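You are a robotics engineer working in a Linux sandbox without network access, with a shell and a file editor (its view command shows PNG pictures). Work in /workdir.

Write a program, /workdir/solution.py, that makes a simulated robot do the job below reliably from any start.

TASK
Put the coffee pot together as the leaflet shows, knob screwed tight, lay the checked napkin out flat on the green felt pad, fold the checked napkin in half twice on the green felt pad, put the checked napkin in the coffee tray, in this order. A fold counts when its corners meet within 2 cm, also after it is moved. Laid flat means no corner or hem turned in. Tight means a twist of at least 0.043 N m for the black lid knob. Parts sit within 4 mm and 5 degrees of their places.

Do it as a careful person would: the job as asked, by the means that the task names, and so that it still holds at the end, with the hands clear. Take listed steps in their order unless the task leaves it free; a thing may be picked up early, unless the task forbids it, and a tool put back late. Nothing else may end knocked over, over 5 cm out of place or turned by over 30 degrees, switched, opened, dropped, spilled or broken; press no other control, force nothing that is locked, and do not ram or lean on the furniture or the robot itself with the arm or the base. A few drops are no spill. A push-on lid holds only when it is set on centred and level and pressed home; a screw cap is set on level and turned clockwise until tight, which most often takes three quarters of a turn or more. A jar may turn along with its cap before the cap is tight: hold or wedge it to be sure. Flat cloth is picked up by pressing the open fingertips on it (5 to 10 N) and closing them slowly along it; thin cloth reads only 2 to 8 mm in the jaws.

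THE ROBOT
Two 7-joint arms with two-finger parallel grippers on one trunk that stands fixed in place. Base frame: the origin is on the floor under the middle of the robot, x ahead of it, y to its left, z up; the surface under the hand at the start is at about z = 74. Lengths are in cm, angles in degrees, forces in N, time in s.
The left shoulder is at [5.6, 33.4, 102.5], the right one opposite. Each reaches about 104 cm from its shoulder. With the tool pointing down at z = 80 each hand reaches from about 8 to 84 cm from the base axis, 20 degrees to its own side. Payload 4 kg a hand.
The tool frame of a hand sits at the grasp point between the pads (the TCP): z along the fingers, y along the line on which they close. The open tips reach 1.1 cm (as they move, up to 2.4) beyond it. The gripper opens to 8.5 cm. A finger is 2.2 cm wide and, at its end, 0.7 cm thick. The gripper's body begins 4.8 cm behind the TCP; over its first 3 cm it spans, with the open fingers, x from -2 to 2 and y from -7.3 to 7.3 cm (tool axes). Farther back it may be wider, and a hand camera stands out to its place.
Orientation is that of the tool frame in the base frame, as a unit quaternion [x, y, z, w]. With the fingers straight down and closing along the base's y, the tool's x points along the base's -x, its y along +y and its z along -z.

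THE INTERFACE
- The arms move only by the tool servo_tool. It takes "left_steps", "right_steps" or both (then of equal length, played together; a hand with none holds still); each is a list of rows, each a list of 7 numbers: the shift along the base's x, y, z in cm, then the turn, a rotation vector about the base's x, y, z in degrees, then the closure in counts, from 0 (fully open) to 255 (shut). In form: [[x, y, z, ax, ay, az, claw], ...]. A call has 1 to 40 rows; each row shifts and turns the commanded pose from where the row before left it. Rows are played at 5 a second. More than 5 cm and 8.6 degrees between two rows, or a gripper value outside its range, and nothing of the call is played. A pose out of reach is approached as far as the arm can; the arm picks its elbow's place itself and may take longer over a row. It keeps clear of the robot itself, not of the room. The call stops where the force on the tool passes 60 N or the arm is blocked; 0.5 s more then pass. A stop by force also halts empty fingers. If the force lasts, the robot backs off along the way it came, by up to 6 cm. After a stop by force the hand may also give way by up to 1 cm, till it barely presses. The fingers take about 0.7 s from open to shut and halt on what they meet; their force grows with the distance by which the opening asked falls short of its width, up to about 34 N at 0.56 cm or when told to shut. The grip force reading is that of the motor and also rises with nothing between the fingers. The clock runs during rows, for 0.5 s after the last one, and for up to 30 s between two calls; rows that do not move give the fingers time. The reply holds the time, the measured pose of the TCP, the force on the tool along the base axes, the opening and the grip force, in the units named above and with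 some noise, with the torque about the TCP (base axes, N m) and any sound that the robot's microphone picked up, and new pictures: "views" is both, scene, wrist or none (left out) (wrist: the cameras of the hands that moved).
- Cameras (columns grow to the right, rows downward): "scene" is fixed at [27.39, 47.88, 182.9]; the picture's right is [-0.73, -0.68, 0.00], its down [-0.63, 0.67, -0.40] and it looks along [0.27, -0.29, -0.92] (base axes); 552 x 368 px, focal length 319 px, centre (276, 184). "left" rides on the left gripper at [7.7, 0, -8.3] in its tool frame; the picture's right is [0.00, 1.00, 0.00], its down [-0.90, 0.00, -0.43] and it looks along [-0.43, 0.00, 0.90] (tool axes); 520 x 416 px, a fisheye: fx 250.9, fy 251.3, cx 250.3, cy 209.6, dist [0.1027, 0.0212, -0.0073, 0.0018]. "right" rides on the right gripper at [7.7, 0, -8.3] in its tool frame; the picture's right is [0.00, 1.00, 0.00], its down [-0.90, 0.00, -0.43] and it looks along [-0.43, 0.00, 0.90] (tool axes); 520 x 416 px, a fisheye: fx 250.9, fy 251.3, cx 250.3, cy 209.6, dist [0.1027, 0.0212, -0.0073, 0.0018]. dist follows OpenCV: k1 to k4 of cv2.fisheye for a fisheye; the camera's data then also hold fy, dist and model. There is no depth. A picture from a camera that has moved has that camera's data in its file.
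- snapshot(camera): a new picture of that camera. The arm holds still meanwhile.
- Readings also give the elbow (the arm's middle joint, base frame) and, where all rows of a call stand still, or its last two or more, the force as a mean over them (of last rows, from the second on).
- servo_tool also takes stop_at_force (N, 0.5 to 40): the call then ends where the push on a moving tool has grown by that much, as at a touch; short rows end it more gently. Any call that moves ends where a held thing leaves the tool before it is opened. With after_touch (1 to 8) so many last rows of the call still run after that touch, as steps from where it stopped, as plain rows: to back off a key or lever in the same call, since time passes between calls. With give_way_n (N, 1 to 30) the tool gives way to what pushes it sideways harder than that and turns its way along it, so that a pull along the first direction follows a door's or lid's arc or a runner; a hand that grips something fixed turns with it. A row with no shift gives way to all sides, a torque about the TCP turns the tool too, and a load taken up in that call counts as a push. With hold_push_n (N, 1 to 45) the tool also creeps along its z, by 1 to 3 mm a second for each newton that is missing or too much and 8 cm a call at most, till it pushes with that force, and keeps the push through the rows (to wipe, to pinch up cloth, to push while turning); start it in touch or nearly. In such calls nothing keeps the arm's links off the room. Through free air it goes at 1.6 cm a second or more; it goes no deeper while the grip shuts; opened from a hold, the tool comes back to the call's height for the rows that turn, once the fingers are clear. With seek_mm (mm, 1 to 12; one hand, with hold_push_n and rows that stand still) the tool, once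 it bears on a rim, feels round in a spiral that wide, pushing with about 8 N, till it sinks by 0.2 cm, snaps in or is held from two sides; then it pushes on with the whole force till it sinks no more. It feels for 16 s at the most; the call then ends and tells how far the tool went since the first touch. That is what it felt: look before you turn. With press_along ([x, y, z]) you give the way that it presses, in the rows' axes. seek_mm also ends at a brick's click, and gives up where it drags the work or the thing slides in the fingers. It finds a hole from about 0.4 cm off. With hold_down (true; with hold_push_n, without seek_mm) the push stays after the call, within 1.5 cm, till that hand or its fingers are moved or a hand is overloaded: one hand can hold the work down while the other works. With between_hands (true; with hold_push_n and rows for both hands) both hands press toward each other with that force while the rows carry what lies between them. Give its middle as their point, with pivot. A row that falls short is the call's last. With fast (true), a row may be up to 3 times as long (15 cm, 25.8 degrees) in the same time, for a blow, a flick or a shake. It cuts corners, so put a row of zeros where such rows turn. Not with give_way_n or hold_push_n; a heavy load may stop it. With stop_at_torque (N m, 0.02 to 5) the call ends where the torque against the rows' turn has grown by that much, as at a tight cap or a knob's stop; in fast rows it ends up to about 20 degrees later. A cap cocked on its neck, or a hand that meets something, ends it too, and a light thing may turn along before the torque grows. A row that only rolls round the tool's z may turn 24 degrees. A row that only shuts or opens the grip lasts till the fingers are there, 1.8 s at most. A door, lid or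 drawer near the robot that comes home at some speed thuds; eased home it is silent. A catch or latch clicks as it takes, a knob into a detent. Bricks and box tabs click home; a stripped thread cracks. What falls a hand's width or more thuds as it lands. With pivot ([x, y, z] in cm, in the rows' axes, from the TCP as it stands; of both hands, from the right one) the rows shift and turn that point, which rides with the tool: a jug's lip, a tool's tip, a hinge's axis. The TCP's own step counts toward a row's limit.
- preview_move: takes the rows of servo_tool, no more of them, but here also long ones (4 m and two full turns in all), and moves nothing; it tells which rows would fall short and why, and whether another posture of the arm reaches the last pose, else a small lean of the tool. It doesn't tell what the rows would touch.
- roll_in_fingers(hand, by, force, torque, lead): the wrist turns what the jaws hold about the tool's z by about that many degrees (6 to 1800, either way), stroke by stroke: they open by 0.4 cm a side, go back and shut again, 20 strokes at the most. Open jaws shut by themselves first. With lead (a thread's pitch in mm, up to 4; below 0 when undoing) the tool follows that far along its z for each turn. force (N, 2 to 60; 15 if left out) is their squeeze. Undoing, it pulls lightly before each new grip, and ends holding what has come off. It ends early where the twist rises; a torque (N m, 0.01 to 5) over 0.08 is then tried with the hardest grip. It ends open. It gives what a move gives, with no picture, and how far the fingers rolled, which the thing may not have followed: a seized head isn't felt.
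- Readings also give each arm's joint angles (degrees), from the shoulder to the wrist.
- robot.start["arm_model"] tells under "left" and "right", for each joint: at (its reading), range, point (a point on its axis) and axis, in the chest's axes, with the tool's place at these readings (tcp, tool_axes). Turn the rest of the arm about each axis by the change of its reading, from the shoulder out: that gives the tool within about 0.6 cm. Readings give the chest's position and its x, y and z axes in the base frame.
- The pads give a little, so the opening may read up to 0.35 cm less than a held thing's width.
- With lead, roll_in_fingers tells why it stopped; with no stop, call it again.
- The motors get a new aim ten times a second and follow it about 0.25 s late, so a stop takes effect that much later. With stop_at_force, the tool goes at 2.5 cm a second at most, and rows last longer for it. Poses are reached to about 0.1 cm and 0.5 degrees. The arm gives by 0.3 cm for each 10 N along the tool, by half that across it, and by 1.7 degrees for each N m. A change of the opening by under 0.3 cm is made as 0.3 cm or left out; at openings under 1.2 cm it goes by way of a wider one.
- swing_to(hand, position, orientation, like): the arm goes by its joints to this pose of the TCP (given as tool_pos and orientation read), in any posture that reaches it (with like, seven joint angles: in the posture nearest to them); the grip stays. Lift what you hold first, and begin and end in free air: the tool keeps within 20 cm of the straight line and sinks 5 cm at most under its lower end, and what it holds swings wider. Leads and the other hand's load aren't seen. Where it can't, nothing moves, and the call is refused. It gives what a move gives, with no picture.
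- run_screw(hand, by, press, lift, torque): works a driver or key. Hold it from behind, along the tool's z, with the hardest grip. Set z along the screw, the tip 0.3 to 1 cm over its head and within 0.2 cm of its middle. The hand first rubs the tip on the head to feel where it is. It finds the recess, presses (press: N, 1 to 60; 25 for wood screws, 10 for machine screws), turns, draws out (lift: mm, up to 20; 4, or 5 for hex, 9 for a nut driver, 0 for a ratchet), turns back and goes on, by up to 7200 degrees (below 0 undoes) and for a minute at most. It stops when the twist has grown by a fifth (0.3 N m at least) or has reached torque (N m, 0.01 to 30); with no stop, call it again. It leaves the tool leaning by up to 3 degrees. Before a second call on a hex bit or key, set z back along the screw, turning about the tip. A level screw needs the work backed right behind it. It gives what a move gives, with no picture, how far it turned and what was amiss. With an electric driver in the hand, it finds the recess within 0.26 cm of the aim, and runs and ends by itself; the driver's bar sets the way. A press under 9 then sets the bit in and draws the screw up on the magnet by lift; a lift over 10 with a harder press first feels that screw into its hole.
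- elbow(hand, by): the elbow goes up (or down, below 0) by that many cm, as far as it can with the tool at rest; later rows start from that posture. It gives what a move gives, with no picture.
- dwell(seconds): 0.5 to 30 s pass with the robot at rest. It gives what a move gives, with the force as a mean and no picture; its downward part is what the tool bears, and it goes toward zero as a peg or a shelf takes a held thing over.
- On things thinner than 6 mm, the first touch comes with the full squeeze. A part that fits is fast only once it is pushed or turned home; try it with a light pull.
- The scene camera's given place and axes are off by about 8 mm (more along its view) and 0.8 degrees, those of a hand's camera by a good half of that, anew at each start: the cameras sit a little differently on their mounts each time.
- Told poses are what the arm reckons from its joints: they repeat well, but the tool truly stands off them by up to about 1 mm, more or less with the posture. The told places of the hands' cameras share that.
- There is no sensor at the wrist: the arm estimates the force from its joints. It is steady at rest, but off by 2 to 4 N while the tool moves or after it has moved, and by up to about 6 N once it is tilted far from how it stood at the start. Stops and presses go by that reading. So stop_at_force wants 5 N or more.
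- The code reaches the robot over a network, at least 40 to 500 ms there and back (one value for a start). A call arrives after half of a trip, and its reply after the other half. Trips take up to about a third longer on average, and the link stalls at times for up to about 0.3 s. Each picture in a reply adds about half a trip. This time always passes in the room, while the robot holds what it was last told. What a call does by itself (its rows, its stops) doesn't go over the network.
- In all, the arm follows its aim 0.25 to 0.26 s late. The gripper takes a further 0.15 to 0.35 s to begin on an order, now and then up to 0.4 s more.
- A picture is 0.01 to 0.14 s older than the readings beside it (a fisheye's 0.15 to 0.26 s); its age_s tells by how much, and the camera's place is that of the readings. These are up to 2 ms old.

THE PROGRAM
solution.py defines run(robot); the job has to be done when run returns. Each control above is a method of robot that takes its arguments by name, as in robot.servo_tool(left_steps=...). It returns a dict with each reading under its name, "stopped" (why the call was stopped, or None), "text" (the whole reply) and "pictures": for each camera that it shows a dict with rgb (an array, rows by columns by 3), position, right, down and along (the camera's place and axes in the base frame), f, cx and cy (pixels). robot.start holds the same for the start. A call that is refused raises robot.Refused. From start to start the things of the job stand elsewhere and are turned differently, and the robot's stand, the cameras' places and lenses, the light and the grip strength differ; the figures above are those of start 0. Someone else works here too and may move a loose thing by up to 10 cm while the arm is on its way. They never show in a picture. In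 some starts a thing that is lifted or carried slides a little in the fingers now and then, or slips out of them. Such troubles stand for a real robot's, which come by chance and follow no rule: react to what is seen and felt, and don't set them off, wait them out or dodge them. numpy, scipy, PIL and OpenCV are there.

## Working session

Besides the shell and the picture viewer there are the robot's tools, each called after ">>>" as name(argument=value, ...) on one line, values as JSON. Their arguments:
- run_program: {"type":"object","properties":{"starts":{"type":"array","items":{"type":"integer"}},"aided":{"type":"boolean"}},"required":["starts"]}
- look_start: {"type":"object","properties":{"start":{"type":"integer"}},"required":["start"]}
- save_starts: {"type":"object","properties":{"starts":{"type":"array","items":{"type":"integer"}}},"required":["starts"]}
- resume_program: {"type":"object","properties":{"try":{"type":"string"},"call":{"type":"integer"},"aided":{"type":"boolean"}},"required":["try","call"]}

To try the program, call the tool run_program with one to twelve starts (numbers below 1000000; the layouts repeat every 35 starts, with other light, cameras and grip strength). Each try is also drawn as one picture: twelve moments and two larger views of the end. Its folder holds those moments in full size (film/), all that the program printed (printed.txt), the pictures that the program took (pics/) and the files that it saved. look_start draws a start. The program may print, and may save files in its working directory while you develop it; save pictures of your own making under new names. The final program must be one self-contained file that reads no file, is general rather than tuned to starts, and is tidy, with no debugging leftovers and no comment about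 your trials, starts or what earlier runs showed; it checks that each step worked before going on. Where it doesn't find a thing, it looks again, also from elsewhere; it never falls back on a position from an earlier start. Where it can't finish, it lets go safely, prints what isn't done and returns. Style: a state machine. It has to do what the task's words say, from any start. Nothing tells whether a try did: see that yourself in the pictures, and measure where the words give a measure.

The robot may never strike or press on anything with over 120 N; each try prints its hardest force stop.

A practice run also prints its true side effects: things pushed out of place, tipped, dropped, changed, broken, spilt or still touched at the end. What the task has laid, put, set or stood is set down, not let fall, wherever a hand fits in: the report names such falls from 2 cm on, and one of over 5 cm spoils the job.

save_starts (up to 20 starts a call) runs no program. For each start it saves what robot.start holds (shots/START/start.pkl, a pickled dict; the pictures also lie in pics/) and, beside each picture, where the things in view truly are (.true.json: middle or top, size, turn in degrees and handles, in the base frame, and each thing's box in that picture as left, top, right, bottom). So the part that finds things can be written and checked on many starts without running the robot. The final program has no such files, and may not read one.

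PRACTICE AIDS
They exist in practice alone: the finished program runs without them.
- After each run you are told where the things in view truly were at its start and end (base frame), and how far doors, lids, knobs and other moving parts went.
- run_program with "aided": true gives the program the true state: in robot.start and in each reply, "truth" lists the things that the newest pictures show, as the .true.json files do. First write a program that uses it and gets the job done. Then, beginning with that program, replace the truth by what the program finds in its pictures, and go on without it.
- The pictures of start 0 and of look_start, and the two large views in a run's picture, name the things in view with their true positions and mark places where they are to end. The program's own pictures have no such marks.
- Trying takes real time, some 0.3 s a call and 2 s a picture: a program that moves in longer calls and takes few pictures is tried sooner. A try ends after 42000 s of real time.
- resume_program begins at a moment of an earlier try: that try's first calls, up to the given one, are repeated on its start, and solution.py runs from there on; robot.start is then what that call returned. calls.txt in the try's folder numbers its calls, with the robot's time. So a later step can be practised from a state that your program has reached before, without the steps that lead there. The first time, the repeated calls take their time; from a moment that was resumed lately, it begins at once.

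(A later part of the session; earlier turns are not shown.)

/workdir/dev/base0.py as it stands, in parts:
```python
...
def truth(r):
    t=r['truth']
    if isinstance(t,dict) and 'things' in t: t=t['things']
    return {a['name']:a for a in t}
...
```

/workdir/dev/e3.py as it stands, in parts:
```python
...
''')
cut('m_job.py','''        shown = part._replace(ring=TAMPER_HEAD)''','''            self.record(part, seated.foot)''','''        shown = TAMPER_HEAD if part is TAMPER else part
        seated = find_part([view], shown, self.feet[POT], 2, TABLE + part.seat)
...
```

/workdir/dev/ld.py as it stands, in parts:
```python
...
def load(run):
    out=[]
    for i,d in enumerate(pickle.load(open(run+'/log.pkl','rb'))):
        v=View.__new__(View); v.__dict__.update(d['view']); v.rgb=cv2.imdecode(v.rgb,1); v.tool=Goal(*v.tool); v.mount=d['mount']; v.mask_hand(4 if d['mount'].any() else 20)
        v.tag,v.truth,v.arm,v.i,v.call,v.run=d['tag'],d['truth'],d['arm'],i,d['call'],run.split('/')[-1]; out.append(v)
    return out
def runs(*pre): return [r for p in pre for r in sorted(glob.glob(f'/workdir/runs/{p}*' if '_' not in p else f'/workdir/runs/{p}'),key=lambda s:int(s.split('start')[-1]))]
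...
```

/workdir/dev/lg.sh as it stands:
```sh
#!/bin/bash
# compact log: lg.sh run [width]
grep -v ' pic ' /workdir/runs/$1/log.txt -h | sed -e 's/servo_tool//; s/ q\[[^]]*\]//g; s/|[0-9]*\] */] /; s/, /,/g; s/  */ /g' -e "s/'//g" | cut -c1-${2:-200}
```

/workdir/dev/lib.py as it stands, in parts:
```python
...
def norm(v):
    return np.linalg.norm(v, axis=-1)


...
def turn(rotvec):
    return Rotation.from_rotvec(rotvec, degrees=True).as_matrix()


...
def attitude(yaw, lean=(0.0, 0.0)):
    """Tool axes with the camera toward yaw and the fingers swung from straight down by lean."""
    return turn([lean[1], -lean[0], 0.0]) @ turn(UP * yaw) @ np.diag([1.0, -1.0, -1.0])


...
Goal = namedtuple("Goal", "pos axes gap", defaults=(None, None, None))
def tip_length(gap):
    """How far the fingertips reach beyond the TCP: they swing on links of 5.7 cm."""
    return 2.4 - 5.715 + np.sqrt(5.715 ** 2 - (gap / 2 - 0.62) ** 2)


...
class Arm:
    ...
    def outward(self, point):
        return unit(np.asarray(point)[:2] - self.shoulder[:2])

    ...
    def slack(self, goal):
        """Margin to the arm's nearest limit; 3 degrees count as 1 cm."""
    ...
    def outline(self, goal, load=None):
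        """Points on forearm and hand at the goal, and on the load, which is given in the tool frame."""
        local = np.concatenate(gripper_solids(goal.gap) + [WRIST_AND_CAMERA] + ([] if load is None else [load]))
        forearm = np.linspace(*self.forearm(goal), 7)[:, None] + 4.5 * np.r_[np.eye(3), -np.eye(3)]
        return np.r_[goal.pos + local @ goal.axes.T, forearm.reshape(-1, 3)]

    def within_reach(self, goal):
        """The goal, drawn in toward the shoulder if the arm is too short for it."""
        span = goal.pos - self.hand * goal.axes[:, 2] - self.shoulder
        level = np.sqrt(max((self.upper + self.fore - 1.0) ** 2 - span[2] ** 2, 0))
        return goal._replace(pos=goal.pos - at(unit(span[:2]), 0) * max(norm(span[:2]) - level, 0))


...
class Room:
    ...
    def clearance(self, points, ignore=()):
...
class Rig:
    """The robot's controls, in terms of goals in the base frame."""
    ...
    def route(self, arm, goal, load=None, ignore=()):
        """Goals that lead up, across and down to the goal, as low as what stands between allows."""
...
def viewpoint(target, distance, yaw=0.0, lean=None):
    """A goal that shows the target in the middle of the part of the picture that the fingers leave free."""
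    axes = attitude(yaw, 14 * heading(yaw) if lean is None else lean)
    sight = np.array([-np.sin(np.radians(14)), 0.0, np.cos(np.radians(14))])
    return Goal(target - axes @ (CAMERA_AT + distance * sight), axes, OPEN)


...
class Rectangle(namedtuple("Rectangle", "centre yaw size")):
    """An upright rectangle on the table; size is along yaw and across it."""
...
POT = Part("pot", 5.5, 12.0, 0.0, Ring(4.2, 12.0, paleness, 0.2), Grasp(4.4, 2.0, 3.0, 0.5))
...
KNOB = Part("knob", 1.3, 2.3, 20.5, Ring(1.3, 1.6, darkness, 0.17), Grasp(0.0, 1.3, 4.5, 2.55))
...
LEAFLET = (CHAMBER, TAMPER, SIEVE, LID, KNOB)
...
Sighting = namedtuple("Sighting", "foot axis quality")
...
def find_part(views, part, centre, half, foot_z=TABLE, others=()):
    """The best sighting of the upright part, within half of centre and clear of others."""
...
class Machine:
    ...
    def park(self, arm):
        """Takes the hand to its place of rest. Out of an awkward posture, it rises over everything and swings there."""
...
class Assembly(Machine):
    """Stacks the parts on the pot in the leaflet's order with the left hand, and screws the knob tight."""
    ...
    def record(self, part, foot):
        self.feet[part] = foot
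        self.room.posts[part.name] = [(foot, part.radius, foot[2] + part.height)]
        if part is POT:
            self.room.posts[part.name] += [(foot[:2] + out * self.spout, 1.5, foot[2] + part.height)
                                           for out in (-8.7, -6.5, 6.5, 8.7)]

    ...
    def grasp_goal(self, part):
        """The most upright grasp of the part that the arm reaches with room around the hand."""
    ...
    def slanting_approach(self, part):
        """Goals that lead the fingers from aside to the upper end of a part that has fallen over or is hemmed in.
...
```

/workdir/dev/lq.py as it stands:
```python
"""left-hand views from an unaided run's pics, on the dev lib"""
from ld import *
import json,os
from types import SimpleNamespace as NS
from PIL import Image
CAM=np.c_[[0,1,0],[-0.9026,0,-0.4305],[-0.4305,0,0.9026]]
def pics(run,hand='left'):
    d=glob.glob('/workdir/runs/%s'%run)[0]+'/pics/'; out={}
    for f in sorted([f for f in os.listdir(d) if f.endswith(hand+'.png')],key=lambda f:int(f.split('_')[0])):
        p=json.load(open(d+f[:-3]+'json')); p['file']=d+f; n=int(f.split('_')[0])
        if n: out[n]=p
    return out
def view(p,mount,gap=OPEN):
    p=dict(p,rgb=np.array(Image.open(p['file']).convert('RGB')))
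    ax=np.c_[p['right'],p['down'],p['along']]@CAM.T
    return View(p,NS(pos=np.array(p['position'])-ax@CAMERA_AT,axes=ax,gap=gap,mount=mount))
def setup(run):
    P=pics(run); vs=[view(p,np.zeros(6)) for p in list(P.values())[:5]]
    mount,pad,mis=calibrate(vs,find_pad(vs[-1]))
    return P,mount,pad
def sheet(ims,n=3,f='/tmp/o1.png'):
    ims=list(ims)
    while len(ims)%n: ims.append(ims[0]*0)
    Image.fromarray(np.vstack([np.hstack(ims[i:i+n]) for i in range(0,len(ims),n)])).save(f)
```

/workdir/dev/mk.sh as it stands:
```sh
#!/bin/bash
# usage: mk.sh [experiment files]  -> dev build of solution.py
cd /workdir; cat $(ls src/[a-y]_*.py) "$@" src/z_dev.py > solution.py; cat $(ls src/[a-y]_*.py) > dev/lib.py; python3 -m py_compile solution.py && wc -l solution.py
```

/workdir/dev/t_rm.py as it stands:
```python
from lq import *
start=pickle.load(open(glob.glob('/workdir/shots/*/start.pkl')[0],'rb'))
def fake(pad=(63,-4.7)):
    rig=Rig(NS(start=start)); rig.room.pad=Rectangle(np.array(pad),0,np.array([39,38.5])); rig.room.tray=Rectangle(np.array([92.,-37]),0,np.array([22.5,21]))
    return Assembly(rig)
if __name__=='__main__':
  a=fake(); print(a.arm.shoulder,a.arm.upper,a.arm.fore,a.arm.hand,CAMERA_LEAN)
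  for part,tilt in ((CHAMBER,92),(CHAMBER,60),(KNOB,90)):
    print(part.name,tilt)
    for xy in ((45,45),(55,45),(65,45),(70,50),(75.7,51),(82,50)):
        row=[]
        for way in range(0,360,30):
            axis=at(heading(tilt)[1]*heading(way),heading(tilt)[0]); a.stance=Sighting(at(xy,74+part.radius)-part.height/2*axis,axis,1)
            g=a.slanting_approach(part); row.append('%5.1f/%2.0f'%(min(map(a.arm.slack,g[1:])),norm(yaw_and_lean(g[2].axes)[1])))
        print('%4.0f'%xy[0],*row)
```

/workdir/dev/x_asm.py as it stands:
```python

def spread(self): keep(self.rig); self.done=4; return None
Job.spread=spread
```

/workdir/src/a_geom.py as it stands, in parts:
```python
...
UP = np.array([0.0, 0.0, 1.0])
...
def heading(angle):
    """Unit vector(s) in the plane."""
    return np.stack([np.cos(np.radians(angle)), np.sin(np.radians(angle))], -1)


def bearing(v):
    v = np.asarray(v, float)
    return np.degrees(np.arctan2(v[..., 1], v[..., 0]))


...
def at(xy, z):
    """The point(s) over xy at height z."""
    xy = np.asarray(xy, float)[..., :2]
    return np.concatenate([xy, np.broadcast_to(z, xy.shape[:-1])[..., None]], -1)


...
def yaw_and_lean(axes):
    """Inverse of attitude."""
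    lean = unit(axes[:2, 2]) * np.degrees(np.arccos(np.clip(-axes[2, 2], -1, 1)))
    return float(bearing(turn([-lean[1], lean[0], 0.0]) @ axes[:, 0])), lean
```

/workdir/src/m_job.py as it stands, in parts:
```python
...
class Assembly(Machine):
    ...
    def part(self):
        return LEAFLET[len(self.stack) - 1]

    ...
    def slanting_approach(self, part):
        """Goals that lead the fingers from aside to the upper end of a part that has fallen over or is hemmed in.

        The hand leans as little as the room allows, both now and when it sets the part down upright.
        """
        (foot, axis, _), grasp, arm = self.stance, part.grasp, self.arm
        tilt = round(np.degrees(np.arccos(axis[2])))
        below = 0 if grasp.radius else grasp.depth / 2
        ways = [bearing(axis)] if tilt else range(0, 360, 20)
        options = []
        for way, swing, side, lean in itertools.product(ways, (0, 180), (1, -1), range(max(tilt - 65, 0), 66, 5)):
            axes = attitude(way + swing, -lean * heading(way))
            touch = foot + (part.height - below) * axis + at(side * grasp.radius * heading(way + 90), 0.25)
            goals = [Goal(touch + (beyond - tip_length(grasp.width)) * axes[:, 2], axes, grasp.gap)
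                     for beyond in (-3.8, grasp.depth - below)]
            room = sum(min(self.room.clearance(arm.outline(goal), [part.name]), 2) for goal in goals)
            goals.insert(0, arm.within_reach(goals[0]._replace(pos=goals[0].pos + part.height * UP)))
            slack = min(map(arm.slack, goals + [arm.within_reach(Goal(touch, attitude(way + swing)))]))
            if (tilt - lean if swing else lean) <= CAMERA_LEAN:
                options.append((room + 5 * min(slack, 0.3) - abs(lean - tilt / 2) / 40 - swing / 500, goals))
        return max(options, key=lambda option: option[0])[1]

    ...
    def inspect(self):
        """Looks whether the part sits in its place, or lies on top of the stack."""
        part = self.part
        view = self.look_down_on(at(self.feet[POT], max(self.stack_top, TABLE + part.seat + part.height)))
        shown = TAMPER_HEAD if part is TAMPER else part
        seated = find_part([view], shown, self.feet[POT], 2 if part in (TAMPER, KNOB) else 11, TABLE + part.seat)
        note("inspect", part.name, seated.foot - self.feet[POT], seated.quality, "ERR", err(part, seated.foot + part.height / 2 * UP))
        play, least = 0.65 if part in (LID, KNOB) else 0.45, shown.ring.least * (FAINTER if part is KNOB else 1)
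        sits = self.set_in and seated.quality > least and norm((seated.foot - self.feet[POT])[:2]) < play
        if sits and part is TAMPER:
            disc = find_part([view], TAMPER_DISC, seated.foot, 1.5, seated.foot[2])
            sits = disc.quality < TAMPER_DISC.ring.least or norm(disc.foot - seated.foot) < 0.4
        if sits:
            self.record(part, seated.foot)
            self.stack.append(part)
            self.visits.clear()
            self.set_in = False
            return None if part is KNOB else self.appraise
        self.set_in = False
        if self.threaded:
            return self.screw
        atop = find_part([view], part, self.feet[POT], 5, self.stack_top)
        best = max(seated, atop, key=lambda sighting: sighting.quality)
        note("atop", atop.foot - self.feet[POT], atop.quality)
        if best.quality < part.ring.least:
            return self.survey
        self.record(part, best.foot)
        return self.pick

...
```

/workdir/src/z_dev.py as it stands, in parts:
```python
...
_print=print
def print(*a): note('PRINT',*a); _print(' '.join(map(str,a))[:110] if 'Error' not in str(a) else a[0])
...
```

View /tmp/o1.png

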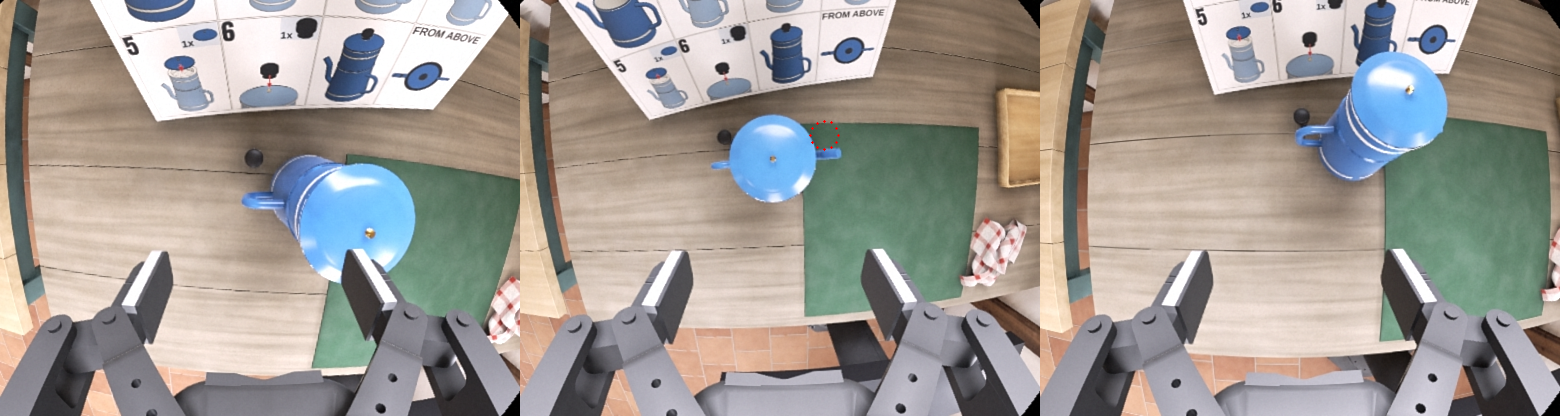

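```bash
cd /workdir/dev; cat > t_hem.py <<'E'
from t_rm import *
def scene(pot,spout,knob,pad=(58.5,11.5)):
    a=fake(pad); a.spout=heading(spout)
    a.record(POT,at(np.array(pot,float),74.))
    for p in LEAFLET[:-1]: a.record(p,at(np.array(pot,float),74+p.seat)); a.stack.append(p)
    a.record(KNOB,at(np.array(knob,float),74.)); a.stance=Sighting(a.feet[KNOB],UP,1.)
    t=a.feet[KNOB]+KNOB.height*UP
    g=a.arm.within_reach(viewpoint(t,max(23,a.stack_top+15-t[2]),bearing(a.arm.outward(t))))
    a.arm.pos,a.arm.axes,a.arm.asked_gap=g
    return a
if __name__=='__main__':
    a=scene((71.25,30.1),93,(75.65,38.1)); arm=a.arm
    print(arm.upper+arm.fore,arm.hand)
    g=a.grasp_goal(KNOB); print('plain',g.pos,yaw_and_lean(g.axes),a.room.clearance(arm.outline(g),['knob']),arm.slack(g))
    for g in a.slanting_approach(KNOB): print(g.pos,yaw_and_lean(g.axes),a.room.clearance(arm.outline(g),['knob']),a.room.clearance(arm.outline(g)),arm.slack(g))
E
python3 t_hem.py; python3 - <<'E'
import sys; sys.path.insert(0,'/workdir/dev')
from lq import *
V=load(runs('125_start206')[0])
for k,t in V[-1].truth.items(): print(k,t.get('centre'),t.get('size'),t.get('yaw'))
E
cat ../src/a_geom.py; sed -n 1,60p ../src/b_view.py
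```

```text
73.52275318937613 30.950006462034867
plain [75.65 38.1  77.36] (24.179727230049007, array([0., 0.])) -1.1443090212612388 2.94389135454783
[75.65 38.1  84.36] (40.0, array([0., 0.])) 0.3997205493779461 0.3997205493779461 2.017825617342581
[75.65 38.1  82.06] (40.0, array([0., 0.])) 0.2800283232693608 0.2800283232693608 2.397255375054627
[75.65 38.1  77.61] (40.0, array([0., 0.])) -1.1396919007228117 -1.1396919007228117 2.9226422781984667
blue enamel pot [71.3, 29.7, 80.0] [19.3, 11.0, 12.0] 93.0
filter chamber [71.2, 30.1, 88.6] [9.2, 9.2, 8.0] 0.0
coffee tamper [71.2, 30.1, 87.7] [6.6, 6.6, 5.5] 158.0
water sieve [71.2, 30.0, 91.9] [9.2, 9.2, 1.9] 158.0
enamel lid [71.3, 30.0, 93.5] [9.2, 9.0, 3.1] 159.0
black lid knob [75.7, 38.0, 75.1] [2.6, 2.6, 2.3] -136.0
checked napkin [49.6, -21.4, 75.7] None None
green felt pad None [38.5, 39.0] -90.0
coffee tray [76.1, -30.9, 75.5] [22.5, 21.0, 3.0] -86.0
leaflet [92.8, 32.7, 87.3] [42.0, 19.3, 26.5] -82.0
"""Puts the coffee pot together, then spreads, folds and stows the checked napkin.

Lengths are in cm, angles in degrees, forces in N, all in the robot's base frame.
The file runs from the ground up: geometry, cameras, arms, perception, and last the
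state machine that does the job.
"""
import contextlib
import itertools
from collections import Counter, namedtuple

import cv2
import numpy as np
from scipy import ndimage
from scipy.optimize import least_squares
from scipy.spatial.transform import Rotation

TABLE = 74.0
PAD_TOP = TABLE + 0.4
TABLE_EDGE = -22.0  # from the middle of the pad
UP = np.array([0.0, 0.0, 1.0])


# ---------------------------------------------------------------- geometry

def norm(v):
    return np.linalg.norm(v, axis=-1)


def unit(v):
    v = np.asarray(v, float)
    return v / (norm(v)[..., None] + 1e-12)


def heading(angle):
    """Unit vector(s) in the plane."""
    return np.stack([np.cos(np.radians(angle)), np.sin(np.radians(angle))], -1)


def bearing(v):
    v = np.asarray(v, float)
    return np.degrees(np.arctan2(v[..., 1], v[..., 0]))


def wrap(angle, period=360.0):
    return (angle + period / 2) % period - period / 2


def at(xy, z):
    """The point(s) over xy at height z."""
    xy = np.asarray(xy, float)[..., :2]
    return np.concatenate([xy, np.broadcast_to(z, xy.shape[:-1])[..., None]], -1)


def turn(rotvec):
    return Rotation.from_rotvec(rotvec, degrees=True).as_matrix()


def rotvec_of(matrix):
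    return Rotation.from_matrix(matrix).as_rotvec(degrees=True)


def attitude(yaw, lean=(0.0, 0.0)):
    """Tool axes with the camera toward yaw and the fingers swung from straight down by lean."""
    return turn([lean[1], -lean[0], 0.0]) @ turn(UP * yaw) @ np.diag([1.0, -1.0, -1.0])


def yaw_and_lean(axes):
    """Inverse of attitude."""
    lean = unit(axes[:2, 2]) * np.degrees(np.arccos(np.clip(-axes[2, 2], -1, 1)))
    return float(bearing(turn([-lean[1], lean[0], 0.0]) @ axes[:, 0])), lean


# ---------------------------------------------------------------- the hand and its camera

OPEN, SHUT = 8.53, 0.0
CAMERA_AT = np.array([7.7, 0.0, -8.3])
CAMERA_LEAN = 40  # the hand may lean so far with its camera underneath before that nears the table

Goal = namedtuple("Goal", "pos axes gap", defaults=(None, None, None))


def tip_length(gap):
    """How far the fingertips reach beyond the TCP: they swing on links of 5.7 cm."""
    return 2.4 - 5.715 + np.sqrt(5.715 ** 2 - (gap / 2 - 0.62) ** 2)


def box_points(xs, ys, zs, count=3):
    return np.array(list(itertools.product(*(np.linspace(*span, count) for span in (xs, ys, zs)))))


def gripper_solids(gap, count=3):
    """Convex pieces of the gripper as points in the tool frame: body, fingertips, fingers and links."""
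    half, tip = gap / 2, tip_length(gap)
    solids = [box_points((-3.2, 3.2), (-4.0, 4.0), (-12.0, -7.0), count)]
    for side in ([1, 1, 1], [1, -1, 1]):
        knuckle = box_points((-1.5, 1.5), (half, half + 3.0), (tip - 5.8, tip - 4.2), count)
        solids += [side * box_points((-1.1, 1.1), (half, half + 0.8), (tip - 4.0, tip), count),
                   side * np.r_[box_points((-1.1, 1.1), (half, half + 1.4), (tip - 2.5, tip - 1.5), count), knuckle],
                   side * np.r_[box_points((-2.0, 2.0), (0.6, 6.8), (-9.5, -8.0), count), knuckle]]
    return solids


class View:
    """A picture from a hand's fisheye camera, with the correction of that camera's mount."""

    def __init__(self, picture, arm):
        self.rgb = np.ascontiguousarray(picture["rgb"], np.uint8)
        self.focal = np.array([picture["f"], picture["fy"]])
        self.middle = np.array([picture["cx"], picture["cy"]]) - 0.5
        self.lens = np.r_[np.array(picture["dist"])[::-1], 1.0]
        u, _, v = np.linalg.svd(np.c_[picture["right"], picture["down"], picture["along"]])
        self.told = np.array(picture["position"], float), u @ v
        self.tool = Goal(arm.pos, arm.axes, arm.gap)
        self.remount(arm.mount)
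        self.mask_hand(4 if arm.mount.any() else 20)

    def remount(self, mount):
        """mount: shift (cm) and turn (degrees) of the camera from its told place, in its own axes."""
        origin, axes = self.told
        self.origin, self.axes = origin + axes @ mount[:3], axes @ turn(mount[3:])

    def mask_hand(self, margin):
        """Marks the pixels that show the room and not the camera's own gripper."""
        self.free = np.zeros(self.rgb.shape[:2], np.uint8)
        cv2.circle(self.free, tuple(map(int, self.middle)), int(1.17 * self.focal[0]), 1, -1)
        for solid in gripper_solids(self.tool.gap, 4):
            hull = cv2.convexHull(self.project(self.tool.pos + solid @ self.tool.axes.T).astype(np.int32))
            cv2.fillConvexPoly(self.free, hull, 0)
            cv2.polylines(self.free, [hull], True, 0, 2 * margin)
```

```bash
cd /workdir/dev; grep -m3 -i "pad" ../runs/125_start206/log.txt | cut -c1-200; cat > /tmp/h.py <<'E'
import sys; sys.path.insert(0,'/workdir/dev')
from t_hem import *
V=load(runs('125_start206')[0]); print(V[-1].truth['green felt pad'])
t=V[-1].truth['green felt pad']; pad=(t.get('top') or t.get('centre'))[:2]
a=scene((71.25,30.1),93,(75.65,38.1),pad); arm=a.arm; foot=a.feet[KNOB]
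for gap in (4.5,3.5):
  opts=[]
  for yaw,way,lean in itertools.product(range(0,360,10),range(0,360,15),range(0,66,5)):
    if lean==0 and way: continue
    axes=attitude(yaw,-lean*heading(way)); touch=foot+1.9*UP
    g=Goal(touch+(0.65-tip_length(2.55))*axes[:,2],axes,gap)
    s=arm.slack(g)
    if s<0: continue
    o=arm.outline(g)
    opts.append((min(a.room.clearance(o,['knob']),3),s,o[:,2].min(),yaw,way,lean))
  opts.sort(reverse=True)
  for o in opts[:10]: print(gap,np.round(o,2))
E
python3 /tmp/h.py
```

```text
[16|11] STATE seek_pad 1
[20|14]    #4 pic 0 right look<seek_pad<run<run
{'name': 'green felt pad', 'top': [58.0, 5.3, 74.4], 'size': [38.5, 39.0], 'yaw': -90.0}
4.5 [  1.68   2.03  72.96 200.   105.    60.  ]
4.5 [  1.64   1.33  72.63 200.   105.    65.  ]
4.5 [  1.55   2.5   73.07 200.   105.    55.  ]
4.5 [  1.44   2.65  73.07  20.   105.    55.  ]
4.5 [  1.2    2.03  72.96  20.   105.    60.  ]
4.5 [  1.18   3.18  73.14  30.   105.    50.  ]
4.5 [  1.13   2.65  73.    30.   105.    55.  ]
4.5 [  1.12   3.62  73.3   30.   105.    45.  ]
4.5 [  1.12   3.18  73.21  20.   105.    50.  ]
4.5 [  1.12   1.98  73.21 200.   105.    50.  ]
3.5 [  1.67   2.03  73.33 200.   105.    60.  ]
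3.5 [  1.65   1.33  73.02 200.   105.    65.  ]
3.5 [  1.63   2.5   73.41 200.   105.    55.  ]
3.5 [  1.44   2.65  73.41  20.   105.    55.  ]
3.5 [  1.2    2.03  73.33  20.   105.    60.  ]
3.5 [  1.19   3.18  73.43  30.   105.    50.  ]
3.5 [  1.17   2.65  73.32  30.   105.    55.  ]
3.5 [  1.15   2.03  73.23  30.   105.    60.  ]
3.5 [  1.12   3.62  73.55  30.   105.    45.  ]
3.5 [  1.12   2.03  73.33 190.   105.    60.  ]
```

```bash
cd /workdir/dev; cat > /tmp/h.py <<'E'
import sys; sys.path.insert(0,'/workdir/dev')
from t_hem import *
import time
def best(a,rolls,gap=4.5,dw=20):
    arm=a.arm; foot=a.feet[KNOB]; opts=[]
    for way,swing,lean,roll in itertools.product(range(0,360,dw),(0,180),range(0,66,5),rolls):
        if swing==0 and lean>40: continue
        axes=attitude(way+swing,-lean*heading(way)); axes=turn(roll*axes[:,0])@axes; touch=foot+1.9*UP
        g=Goal(touch+(0.65-tip_length(2.55))*axes[:,2],axes,gap)
        s=arm.slack(g)
        if s<0: continue
        o=arm.outline(g)
        opts.append((min(a.room.clearance(o,['knob']),3),s,o[:,2].min(),way,swing,lean,roll))
    return np.round(max(opts),1) if opts else np.zeros(7)-9
a=scene((71.25,30.1),93,(75.65,38.1),(58,5.3))
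print(best(a,[0]),best(a,[-20,0,20]),best(a,[-20,-10,0,10,20],3.6,10))
# layouts
L=[]
for f in sorted(glob.glob('/workdir/shots/*/pics/*scene.true.json')):
    T=json.load(open(f)); T=T['things'] if isinstance(T,dict) else T; T={t['name']:t for t in T}
    if 'black lid knob' in T and 'blue enamel pot' in T and 'green felt pad' in T: L.append(T)
print(len(L))
rng=np.random.default_rng(0); n=0; hem=0
for k in range(400):
    T=L[rng.integers(len(L))]; pot=np.array(T['blue enamel pot']['centre'][:2]); kn=np.array(T['black lid knob']['centre'][:2])+rng.uniform(4,10)*heading(rng.uniform(0,360))
    a=scene(pot,T['blue enamel pot']['yaw'],kn,T['green felt pad']['top'][:2])
    if a.room.clearance(at(kn,74)[None],['knob'])<2.3: continue
    n+=1
    if norm(kn-pot)>16 and kn[0]<75: continue
    g=a.grasp_goal(KNOB)
    if a.room.clearance(a.arm.outline(g),['knob'])>=.5 and a.arm.slack(g)>-.5: continue
    hem+=1; b=best(a,[0])
    if b[0]<0.5: print(pot,kn.round(1),b,best(a,[-20,0,20]))
print(n,hem)
E
time python3 /tmp/h.py
```

```text
[-0.6  0.6 75.4 40.   0.   5.   0. ] [  0.6   1.9  74.2  40.    0.   15.  -20. ] [  0.8   1.4  74.7  40.    0.   10.  -10. ]
20
385 15
real	0m11.610s
user	0m11.707s
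sys	0m0.070s
```

```bash
cd /workdir; cp -r src dev/src_bak14; cat > /tmp/e.py <<'E'
import sys; sys.path.insert(0,'/workdir/dev'); from ed import *
sub('m_job.py','''        ways = [bearing(axis)] if tilt else range(0, 360, 20)
        options = []
        for way, swing, side, lean in itertools.product(ways, (0, 180), (1, -1), range(max(tilt - 65, 0), 66, 5)):
            axes = attitude(way + swing, -lean * heading(way))
''','''        ways = [bearing(axis)] if tilt else range(0, 360, 15)
        holds = [(1, 0), (-1, 0)] if tilt or grasp.radius else [(0, 0), (0, 15), (0, -15)]
        options = []
        for way, swing, (side, roll), lean in itertools.product(ways, (0, 180), holds, range(max(tilt - 65, 0), 66, 5)):
            axes = attitude(way + swing, -lean * heading(way)) @ turn([roll, 0, 0])
''','''- abs(lean - tilt / 2) / 40 - swing / 500, goals))''','''- (abs(lean - tilt / 2) + abs(roll)) / 40 - swing / 500, goals))''',
'''        atop = find_part([view], part, self.feet[POT], 5, self.stack_top)''','''        atop = find_part([view], part, self.feet[POT], min(part.radius + 1.7, 5), self.stack_top)''')
E
python3 /tmp/e.py; dev/mk.sh dev/x_asm.py; cd dev; sed -i 's/pad=(58.5,11.5)/pad=(58,5.3)/' t_hem.py; cat >> t_hem.py <<'E'
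    import time; t=time.time(); G=a.slanting_approach(KNOB); print(time.time()-t, a.rig.route(arm,G[0]))
E
python3 t_hem.py
```

```text
2310 solution.py
73.52275318937613 30.950006462034867
plain [75.65 38.1  77.36] (24.179727230049007, array([0., 0.])) -1.1443090212612388 2.94389135454783
[75.29 39.89 84.06] (31.31981879466953, array([ -0.92, -17.94])) 1.4103796245723217 1.4103796245723217 0.5
[75.75 40.   81.76] (31.31981879466953, array([ -0.92, -17.94])) 1.6963852310213134 1.6963852310213134 0.34232456119525523
[75.68 38.63 77.53] (31.31981879466953, array([ -0.92, -17.94])) 0.28534396158519115 0.28534396158519115 1.097800015547918
3.1802818775177 [Goal(pos=array([ 70.2 ,  37.7 , 100.18]), axes=array([[ 0.97,  0.07,  0.24],
       [ 0.07, -1.  ,  0.02],
       [ 0.24,  0.  , -0.97]]), gap=8.53), Goal(pos=array([71.4 , 38.98, 99.06]), axes=array([[ 0.85,  0.52, -0.02],
       [ 0.49, -0.81, -0.31],
       [-0.17,  0.25, -0.95]]), gap=4.5), Goal(pos=array([75.29, 39.89, 84.06]), axes=array([[ 0.85,  0.52, -0.02],
       [ 0.49, -0.81, -0.31],
       [-0.17,  0.25, -0.95]]), gap=4.5)]
```

```bash
cd /workdir; python3 - <<'E'
import pickle,numpy as np
L=pickle.load(open('/workdir/runs/125_start206/log.pkl','rb'))
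m=L[-1]['mount'].round(3).tolist()
open('/workdir/dev/x_206.py','w').write('''
def run(robot):
    rig=Rig(robot); r=rig.room
    r.pad=Rectangle(np.array([58.0,5.3]),0.,np.array([38.9,38.4])); r.tray=Rectangle(np.array([76.1,-30.9]),4,np.array([21,22.5])); r.napkin=r.pad.centre
    rig.left.mount=np.array(%r)
    a=Assembly(rig); a.spout=heading(93); pot=np.array([71.25,30.05])
    a.record(POT,at(pot,74.))
    for p in LEAFLET[:-1]: a.record(p,at(pot,74+p.seat)); a.stack.append(p)
    _print('done',a.run()); a.park(rig.left)
'''%m)
E
dev/mk.sh dev/x_206.py
```

```text
2316 solution.py
```

>>> resume_program(try="125_start206", call=119, aided=true)

```text
start 206: the program ran to its end; ended at 480 s after 94 calls; force stops 0; side effects: none; picture: runs/126_start206/film.png
truly, at the start (base frame, cm): blue enamel pot middle [71.3, 29.7, 80.0], turned 93.0 degrees; filter chamber middle [69.8, 55.7, 78.0], turned 25.0 degrees; coffee tamper middle [57.7, 35.9, 76.7], turned -99.0 degrees; water sieve middle [41.1, 47.0, 74.9], turned -179.0 degrees; enamel lid middle [41.4, 31.6, 75.5], turned 160.0 degrees; black lid knob middle [70.8, 44.2, 75.1], turned -136.0 degrees; checked napkin middle [49.6, -21.4, 75.7], its own corners [[44.7, -12.0, 74.5], [40.7, -20.9, 74.4], [48.8, -22.6, 77.9], [51.1, -14.1, 74.1]], 21% lying open; green felt pad top [58.0, 5.3, 74.4], turned -90.0 degrees; coffee tray top [76.1, -30.9, 74.5], turned -86.0 degrees; coffee tray middle [76.1, -30.9, 75.5], turned -86.0 degrees
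truly, at the end (base frame, cm): blue enamel pot middle [71.3, 29.7, 80.0], turned 93.0 degrees; filter chamber middle [71.3, 30.0, 88.6], turned -2.0 degrees; water sieve middle [71.4, 30.0, 91.9], turned -26.0 degrees; enamel lid middle [71.5, 29.9, 93.5], turned -8.0 degrees; black lid knob middle [71.5, 29.9, 95.7], turned 136.0 degrees; checked napkin middle [49.6, -21.4, 75.7], its own corners [[44.7, -12.0, 74.5], [40.7, -20.9, 74.4], [48.8, -22.6, 77.9], [51.1, -14.1, 74.1]], 21% lying open; green felt pad top [58.0, 5.3, 74.4], turned -90.0 degrees; coffee tray top [76.1, -30.9, 74.5], turned -86.0 degrees; coffee tray middle [76.1, -30.9, 75.5], turned -86.0 degrees
done True
```

```bash
cd /workdir; dev/lg.sh 126_start206 230 | grep -v "^\[[0-9]*\] #" | head -40; dev/lg.sh 126_start206 230 | sed -n '/fetch_out/,/survey/p' | head -20; cd dev; python3 t_as.py 125 | tail -40
```

```text
[0] STATE begin 1
[0] STATE survey 1
[251] survey pot [71.18 30.16 92. ] 0.55
[251] survey knob [75.54 38.15 74. ] 0.35
[251] STATE appraise 1
[255] stance knob [75.58 38.13 74. ] [0. 0. 1.] 0.99 [0.99 0.96] 0.96
[255] sight knob [75.62 38.16 74. ] 0.52
[255] STATE pick 1
[255] STATE fetch_out 1
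[270] righting (31.31981879466953,array([ -0.9231894 ,-17.94012241])) 2.77
[270] TRIAL up [2.77,8.51] [[ 44.7 -12. 74.5] [ 40.7 -20.9 74.4] [ 48.8 -22.6 77.9] [ 51.1 -14.1 74.1]]
[270] STATE set_aside 1
[281] STATE survey 2
[293] survey pot [71.23 30.18 92. ] 0.51
[293] survey knob [44.06 31.29 74. ] 0.57
[293] STATE appraise 2
[298] stance knob [44.05 31.28 74. ] [0. 0. 1.] 0.99 [0.99 0.96] 0.96
[298] sight knob [44.05 31.23 74. ] 0.59
[298] STATE pick 2
[301] sight knob [44.09 31.26 74. ] 0.58
[303] sight knob [43.99 31.22 74. ] 0.38
[307] gripped knob 2.52 nominal [-0.02 -0.14 0.05 0. ] 1.05
[309] STATE offer 1
[312] below [0.05 0.08 0. ] 0.52
[312] slid -0.09
[312] held knob 2.52 nominal [-0.07 -0.06 0.05 0. ]
[312] STATE start_thread 1
[322] short 0.04
[332] risen 0.12 0.67 [-0.02 0.05 1.79]
[335] STATE screw 1
[474] STATE inspect 1
[476] inspect knob [ 0.2 -0.08 20.5 ] 0.52 ERR [-0.05 0.07 -0.05 0. ]
[480] end
[255] STATE fetch_out 1
[262] #9 |l [75.22,39.97,84.04] F[-0.7,0.0,-1.2] T0.05 g4.48 E44 
[266] #10 {stop_at_force: 10} |l [75.62,38.64,77.53] F[-0.1,0.4,0.2] T0.05 g4.51 E43 
[268] #11 |l [75.63,38.66,77.56] F[0.1,0.4,0.4] T0.02 g2.77 E43 
[270] #12 |l [75.34,39.91,84.12] F[-1.4,1.1,-0.7] T0.0 g2.77 E44 
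[270] righting (31.31981879466953,array([ -0.9231894 ,-17.94012241])) 2.77
[270] TRIAL up [2.77,8.51] [[ 44.7 -12. 74.5] [ 40.7 -20.9 74.4] [ 48.8 -22.6 77.9] [ 51.1 -14.1 74.1]]
[270] STATE set_aside 1
[276] #14 |l [44.28,31.77,79.49] F[-1.2,2.0,-0.9] T0.13 g2.77 E43 
[278] #15 {stop_at_force: 7} |l [44.3,31.71,77.56] F[-1.1,2.1,-0.9] T0.08 g2.77 E43 
[280] #16 |l [44.33,31.74,77.55] F[-1.3,2.0,-0.8] T0.1 g4.22 E43 
[281] #17 |l [44.26,31.76,80.83] F[-0.6,1.2,-1.9] T0.12 g4.22 E42 
[281] STATE survey 2
125/195  SURV cham tamp siev lid knob r.14/.70 SCRE DONE
125/196  SURV DRAW pot cham tamp siev lid knob r.13/.59 SCRE DONE
125/197  SURV <moved> SURV cham tamp siev lid knob r.14/.70 SCRE DONE
125/198  SURV cham tamp siev lid knob r.11/.68 SCRE DONE
125/199  SURV cham tamp siev tilt4. lid knob r.13/.69 SCRE DONE
125/200  SURV cham tamp SLIP@15 <offer: stopped in row 5 (left hand): the held thin> SURV tamp siev lid knob r.11/.69 SCRE DONE
125/201  SURV cham tamp siev lid knob r.11/.64 SCRE DONE
125/202  SURV cham <moved> SURV tamp siev lid knob r.09/.48 SCRE DONE
125/203  SURV cham tamp siev lid knob r.07/.56 SCRE DONE
125/204  SURV cham tamp siev slid0.3 tilt6. lid knob sh0.2 r.11/.55 SCRE DONE
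125/205  SURV DRAW pot cham sh0.6 tamp siev lid knob sh0.2 r.10/.58 SCRE DONE
125/206  SURV cham tamp siev tilt4. lid <moved> SURV FETC <fetch_out: no clear way for the left hand> NOTIN SURV FETC <fetch_out: no clear way for the left hand> NOTIN SURV FETC <fetch_out: no clear way for the left hand> NOTIN <pick: the jaws read 0.0 cm on the knob> NOTIN <pick: the jaws read 0.0 cm on the knob> NOTIN SURV FETC <fetch_out: no clear way for the left hand> NOTIN SURV FETC <fetch_out: no clear way for the left hand> NOTIN WITH <Not done: putting the coffee pot together; laying >
```

```bash
cd /workdir; cat dev/x_full.py; dev/mk.sh dev/x_full.py; df -h /workdir | tail -1
```

```text
PICS=0
_sp=Job.spread
def spread(self): keep(self.rig); return _sp(self)
Job.spread=spread
2312 solution.py
/dev/vda        252G   17G   65G  21% /
```

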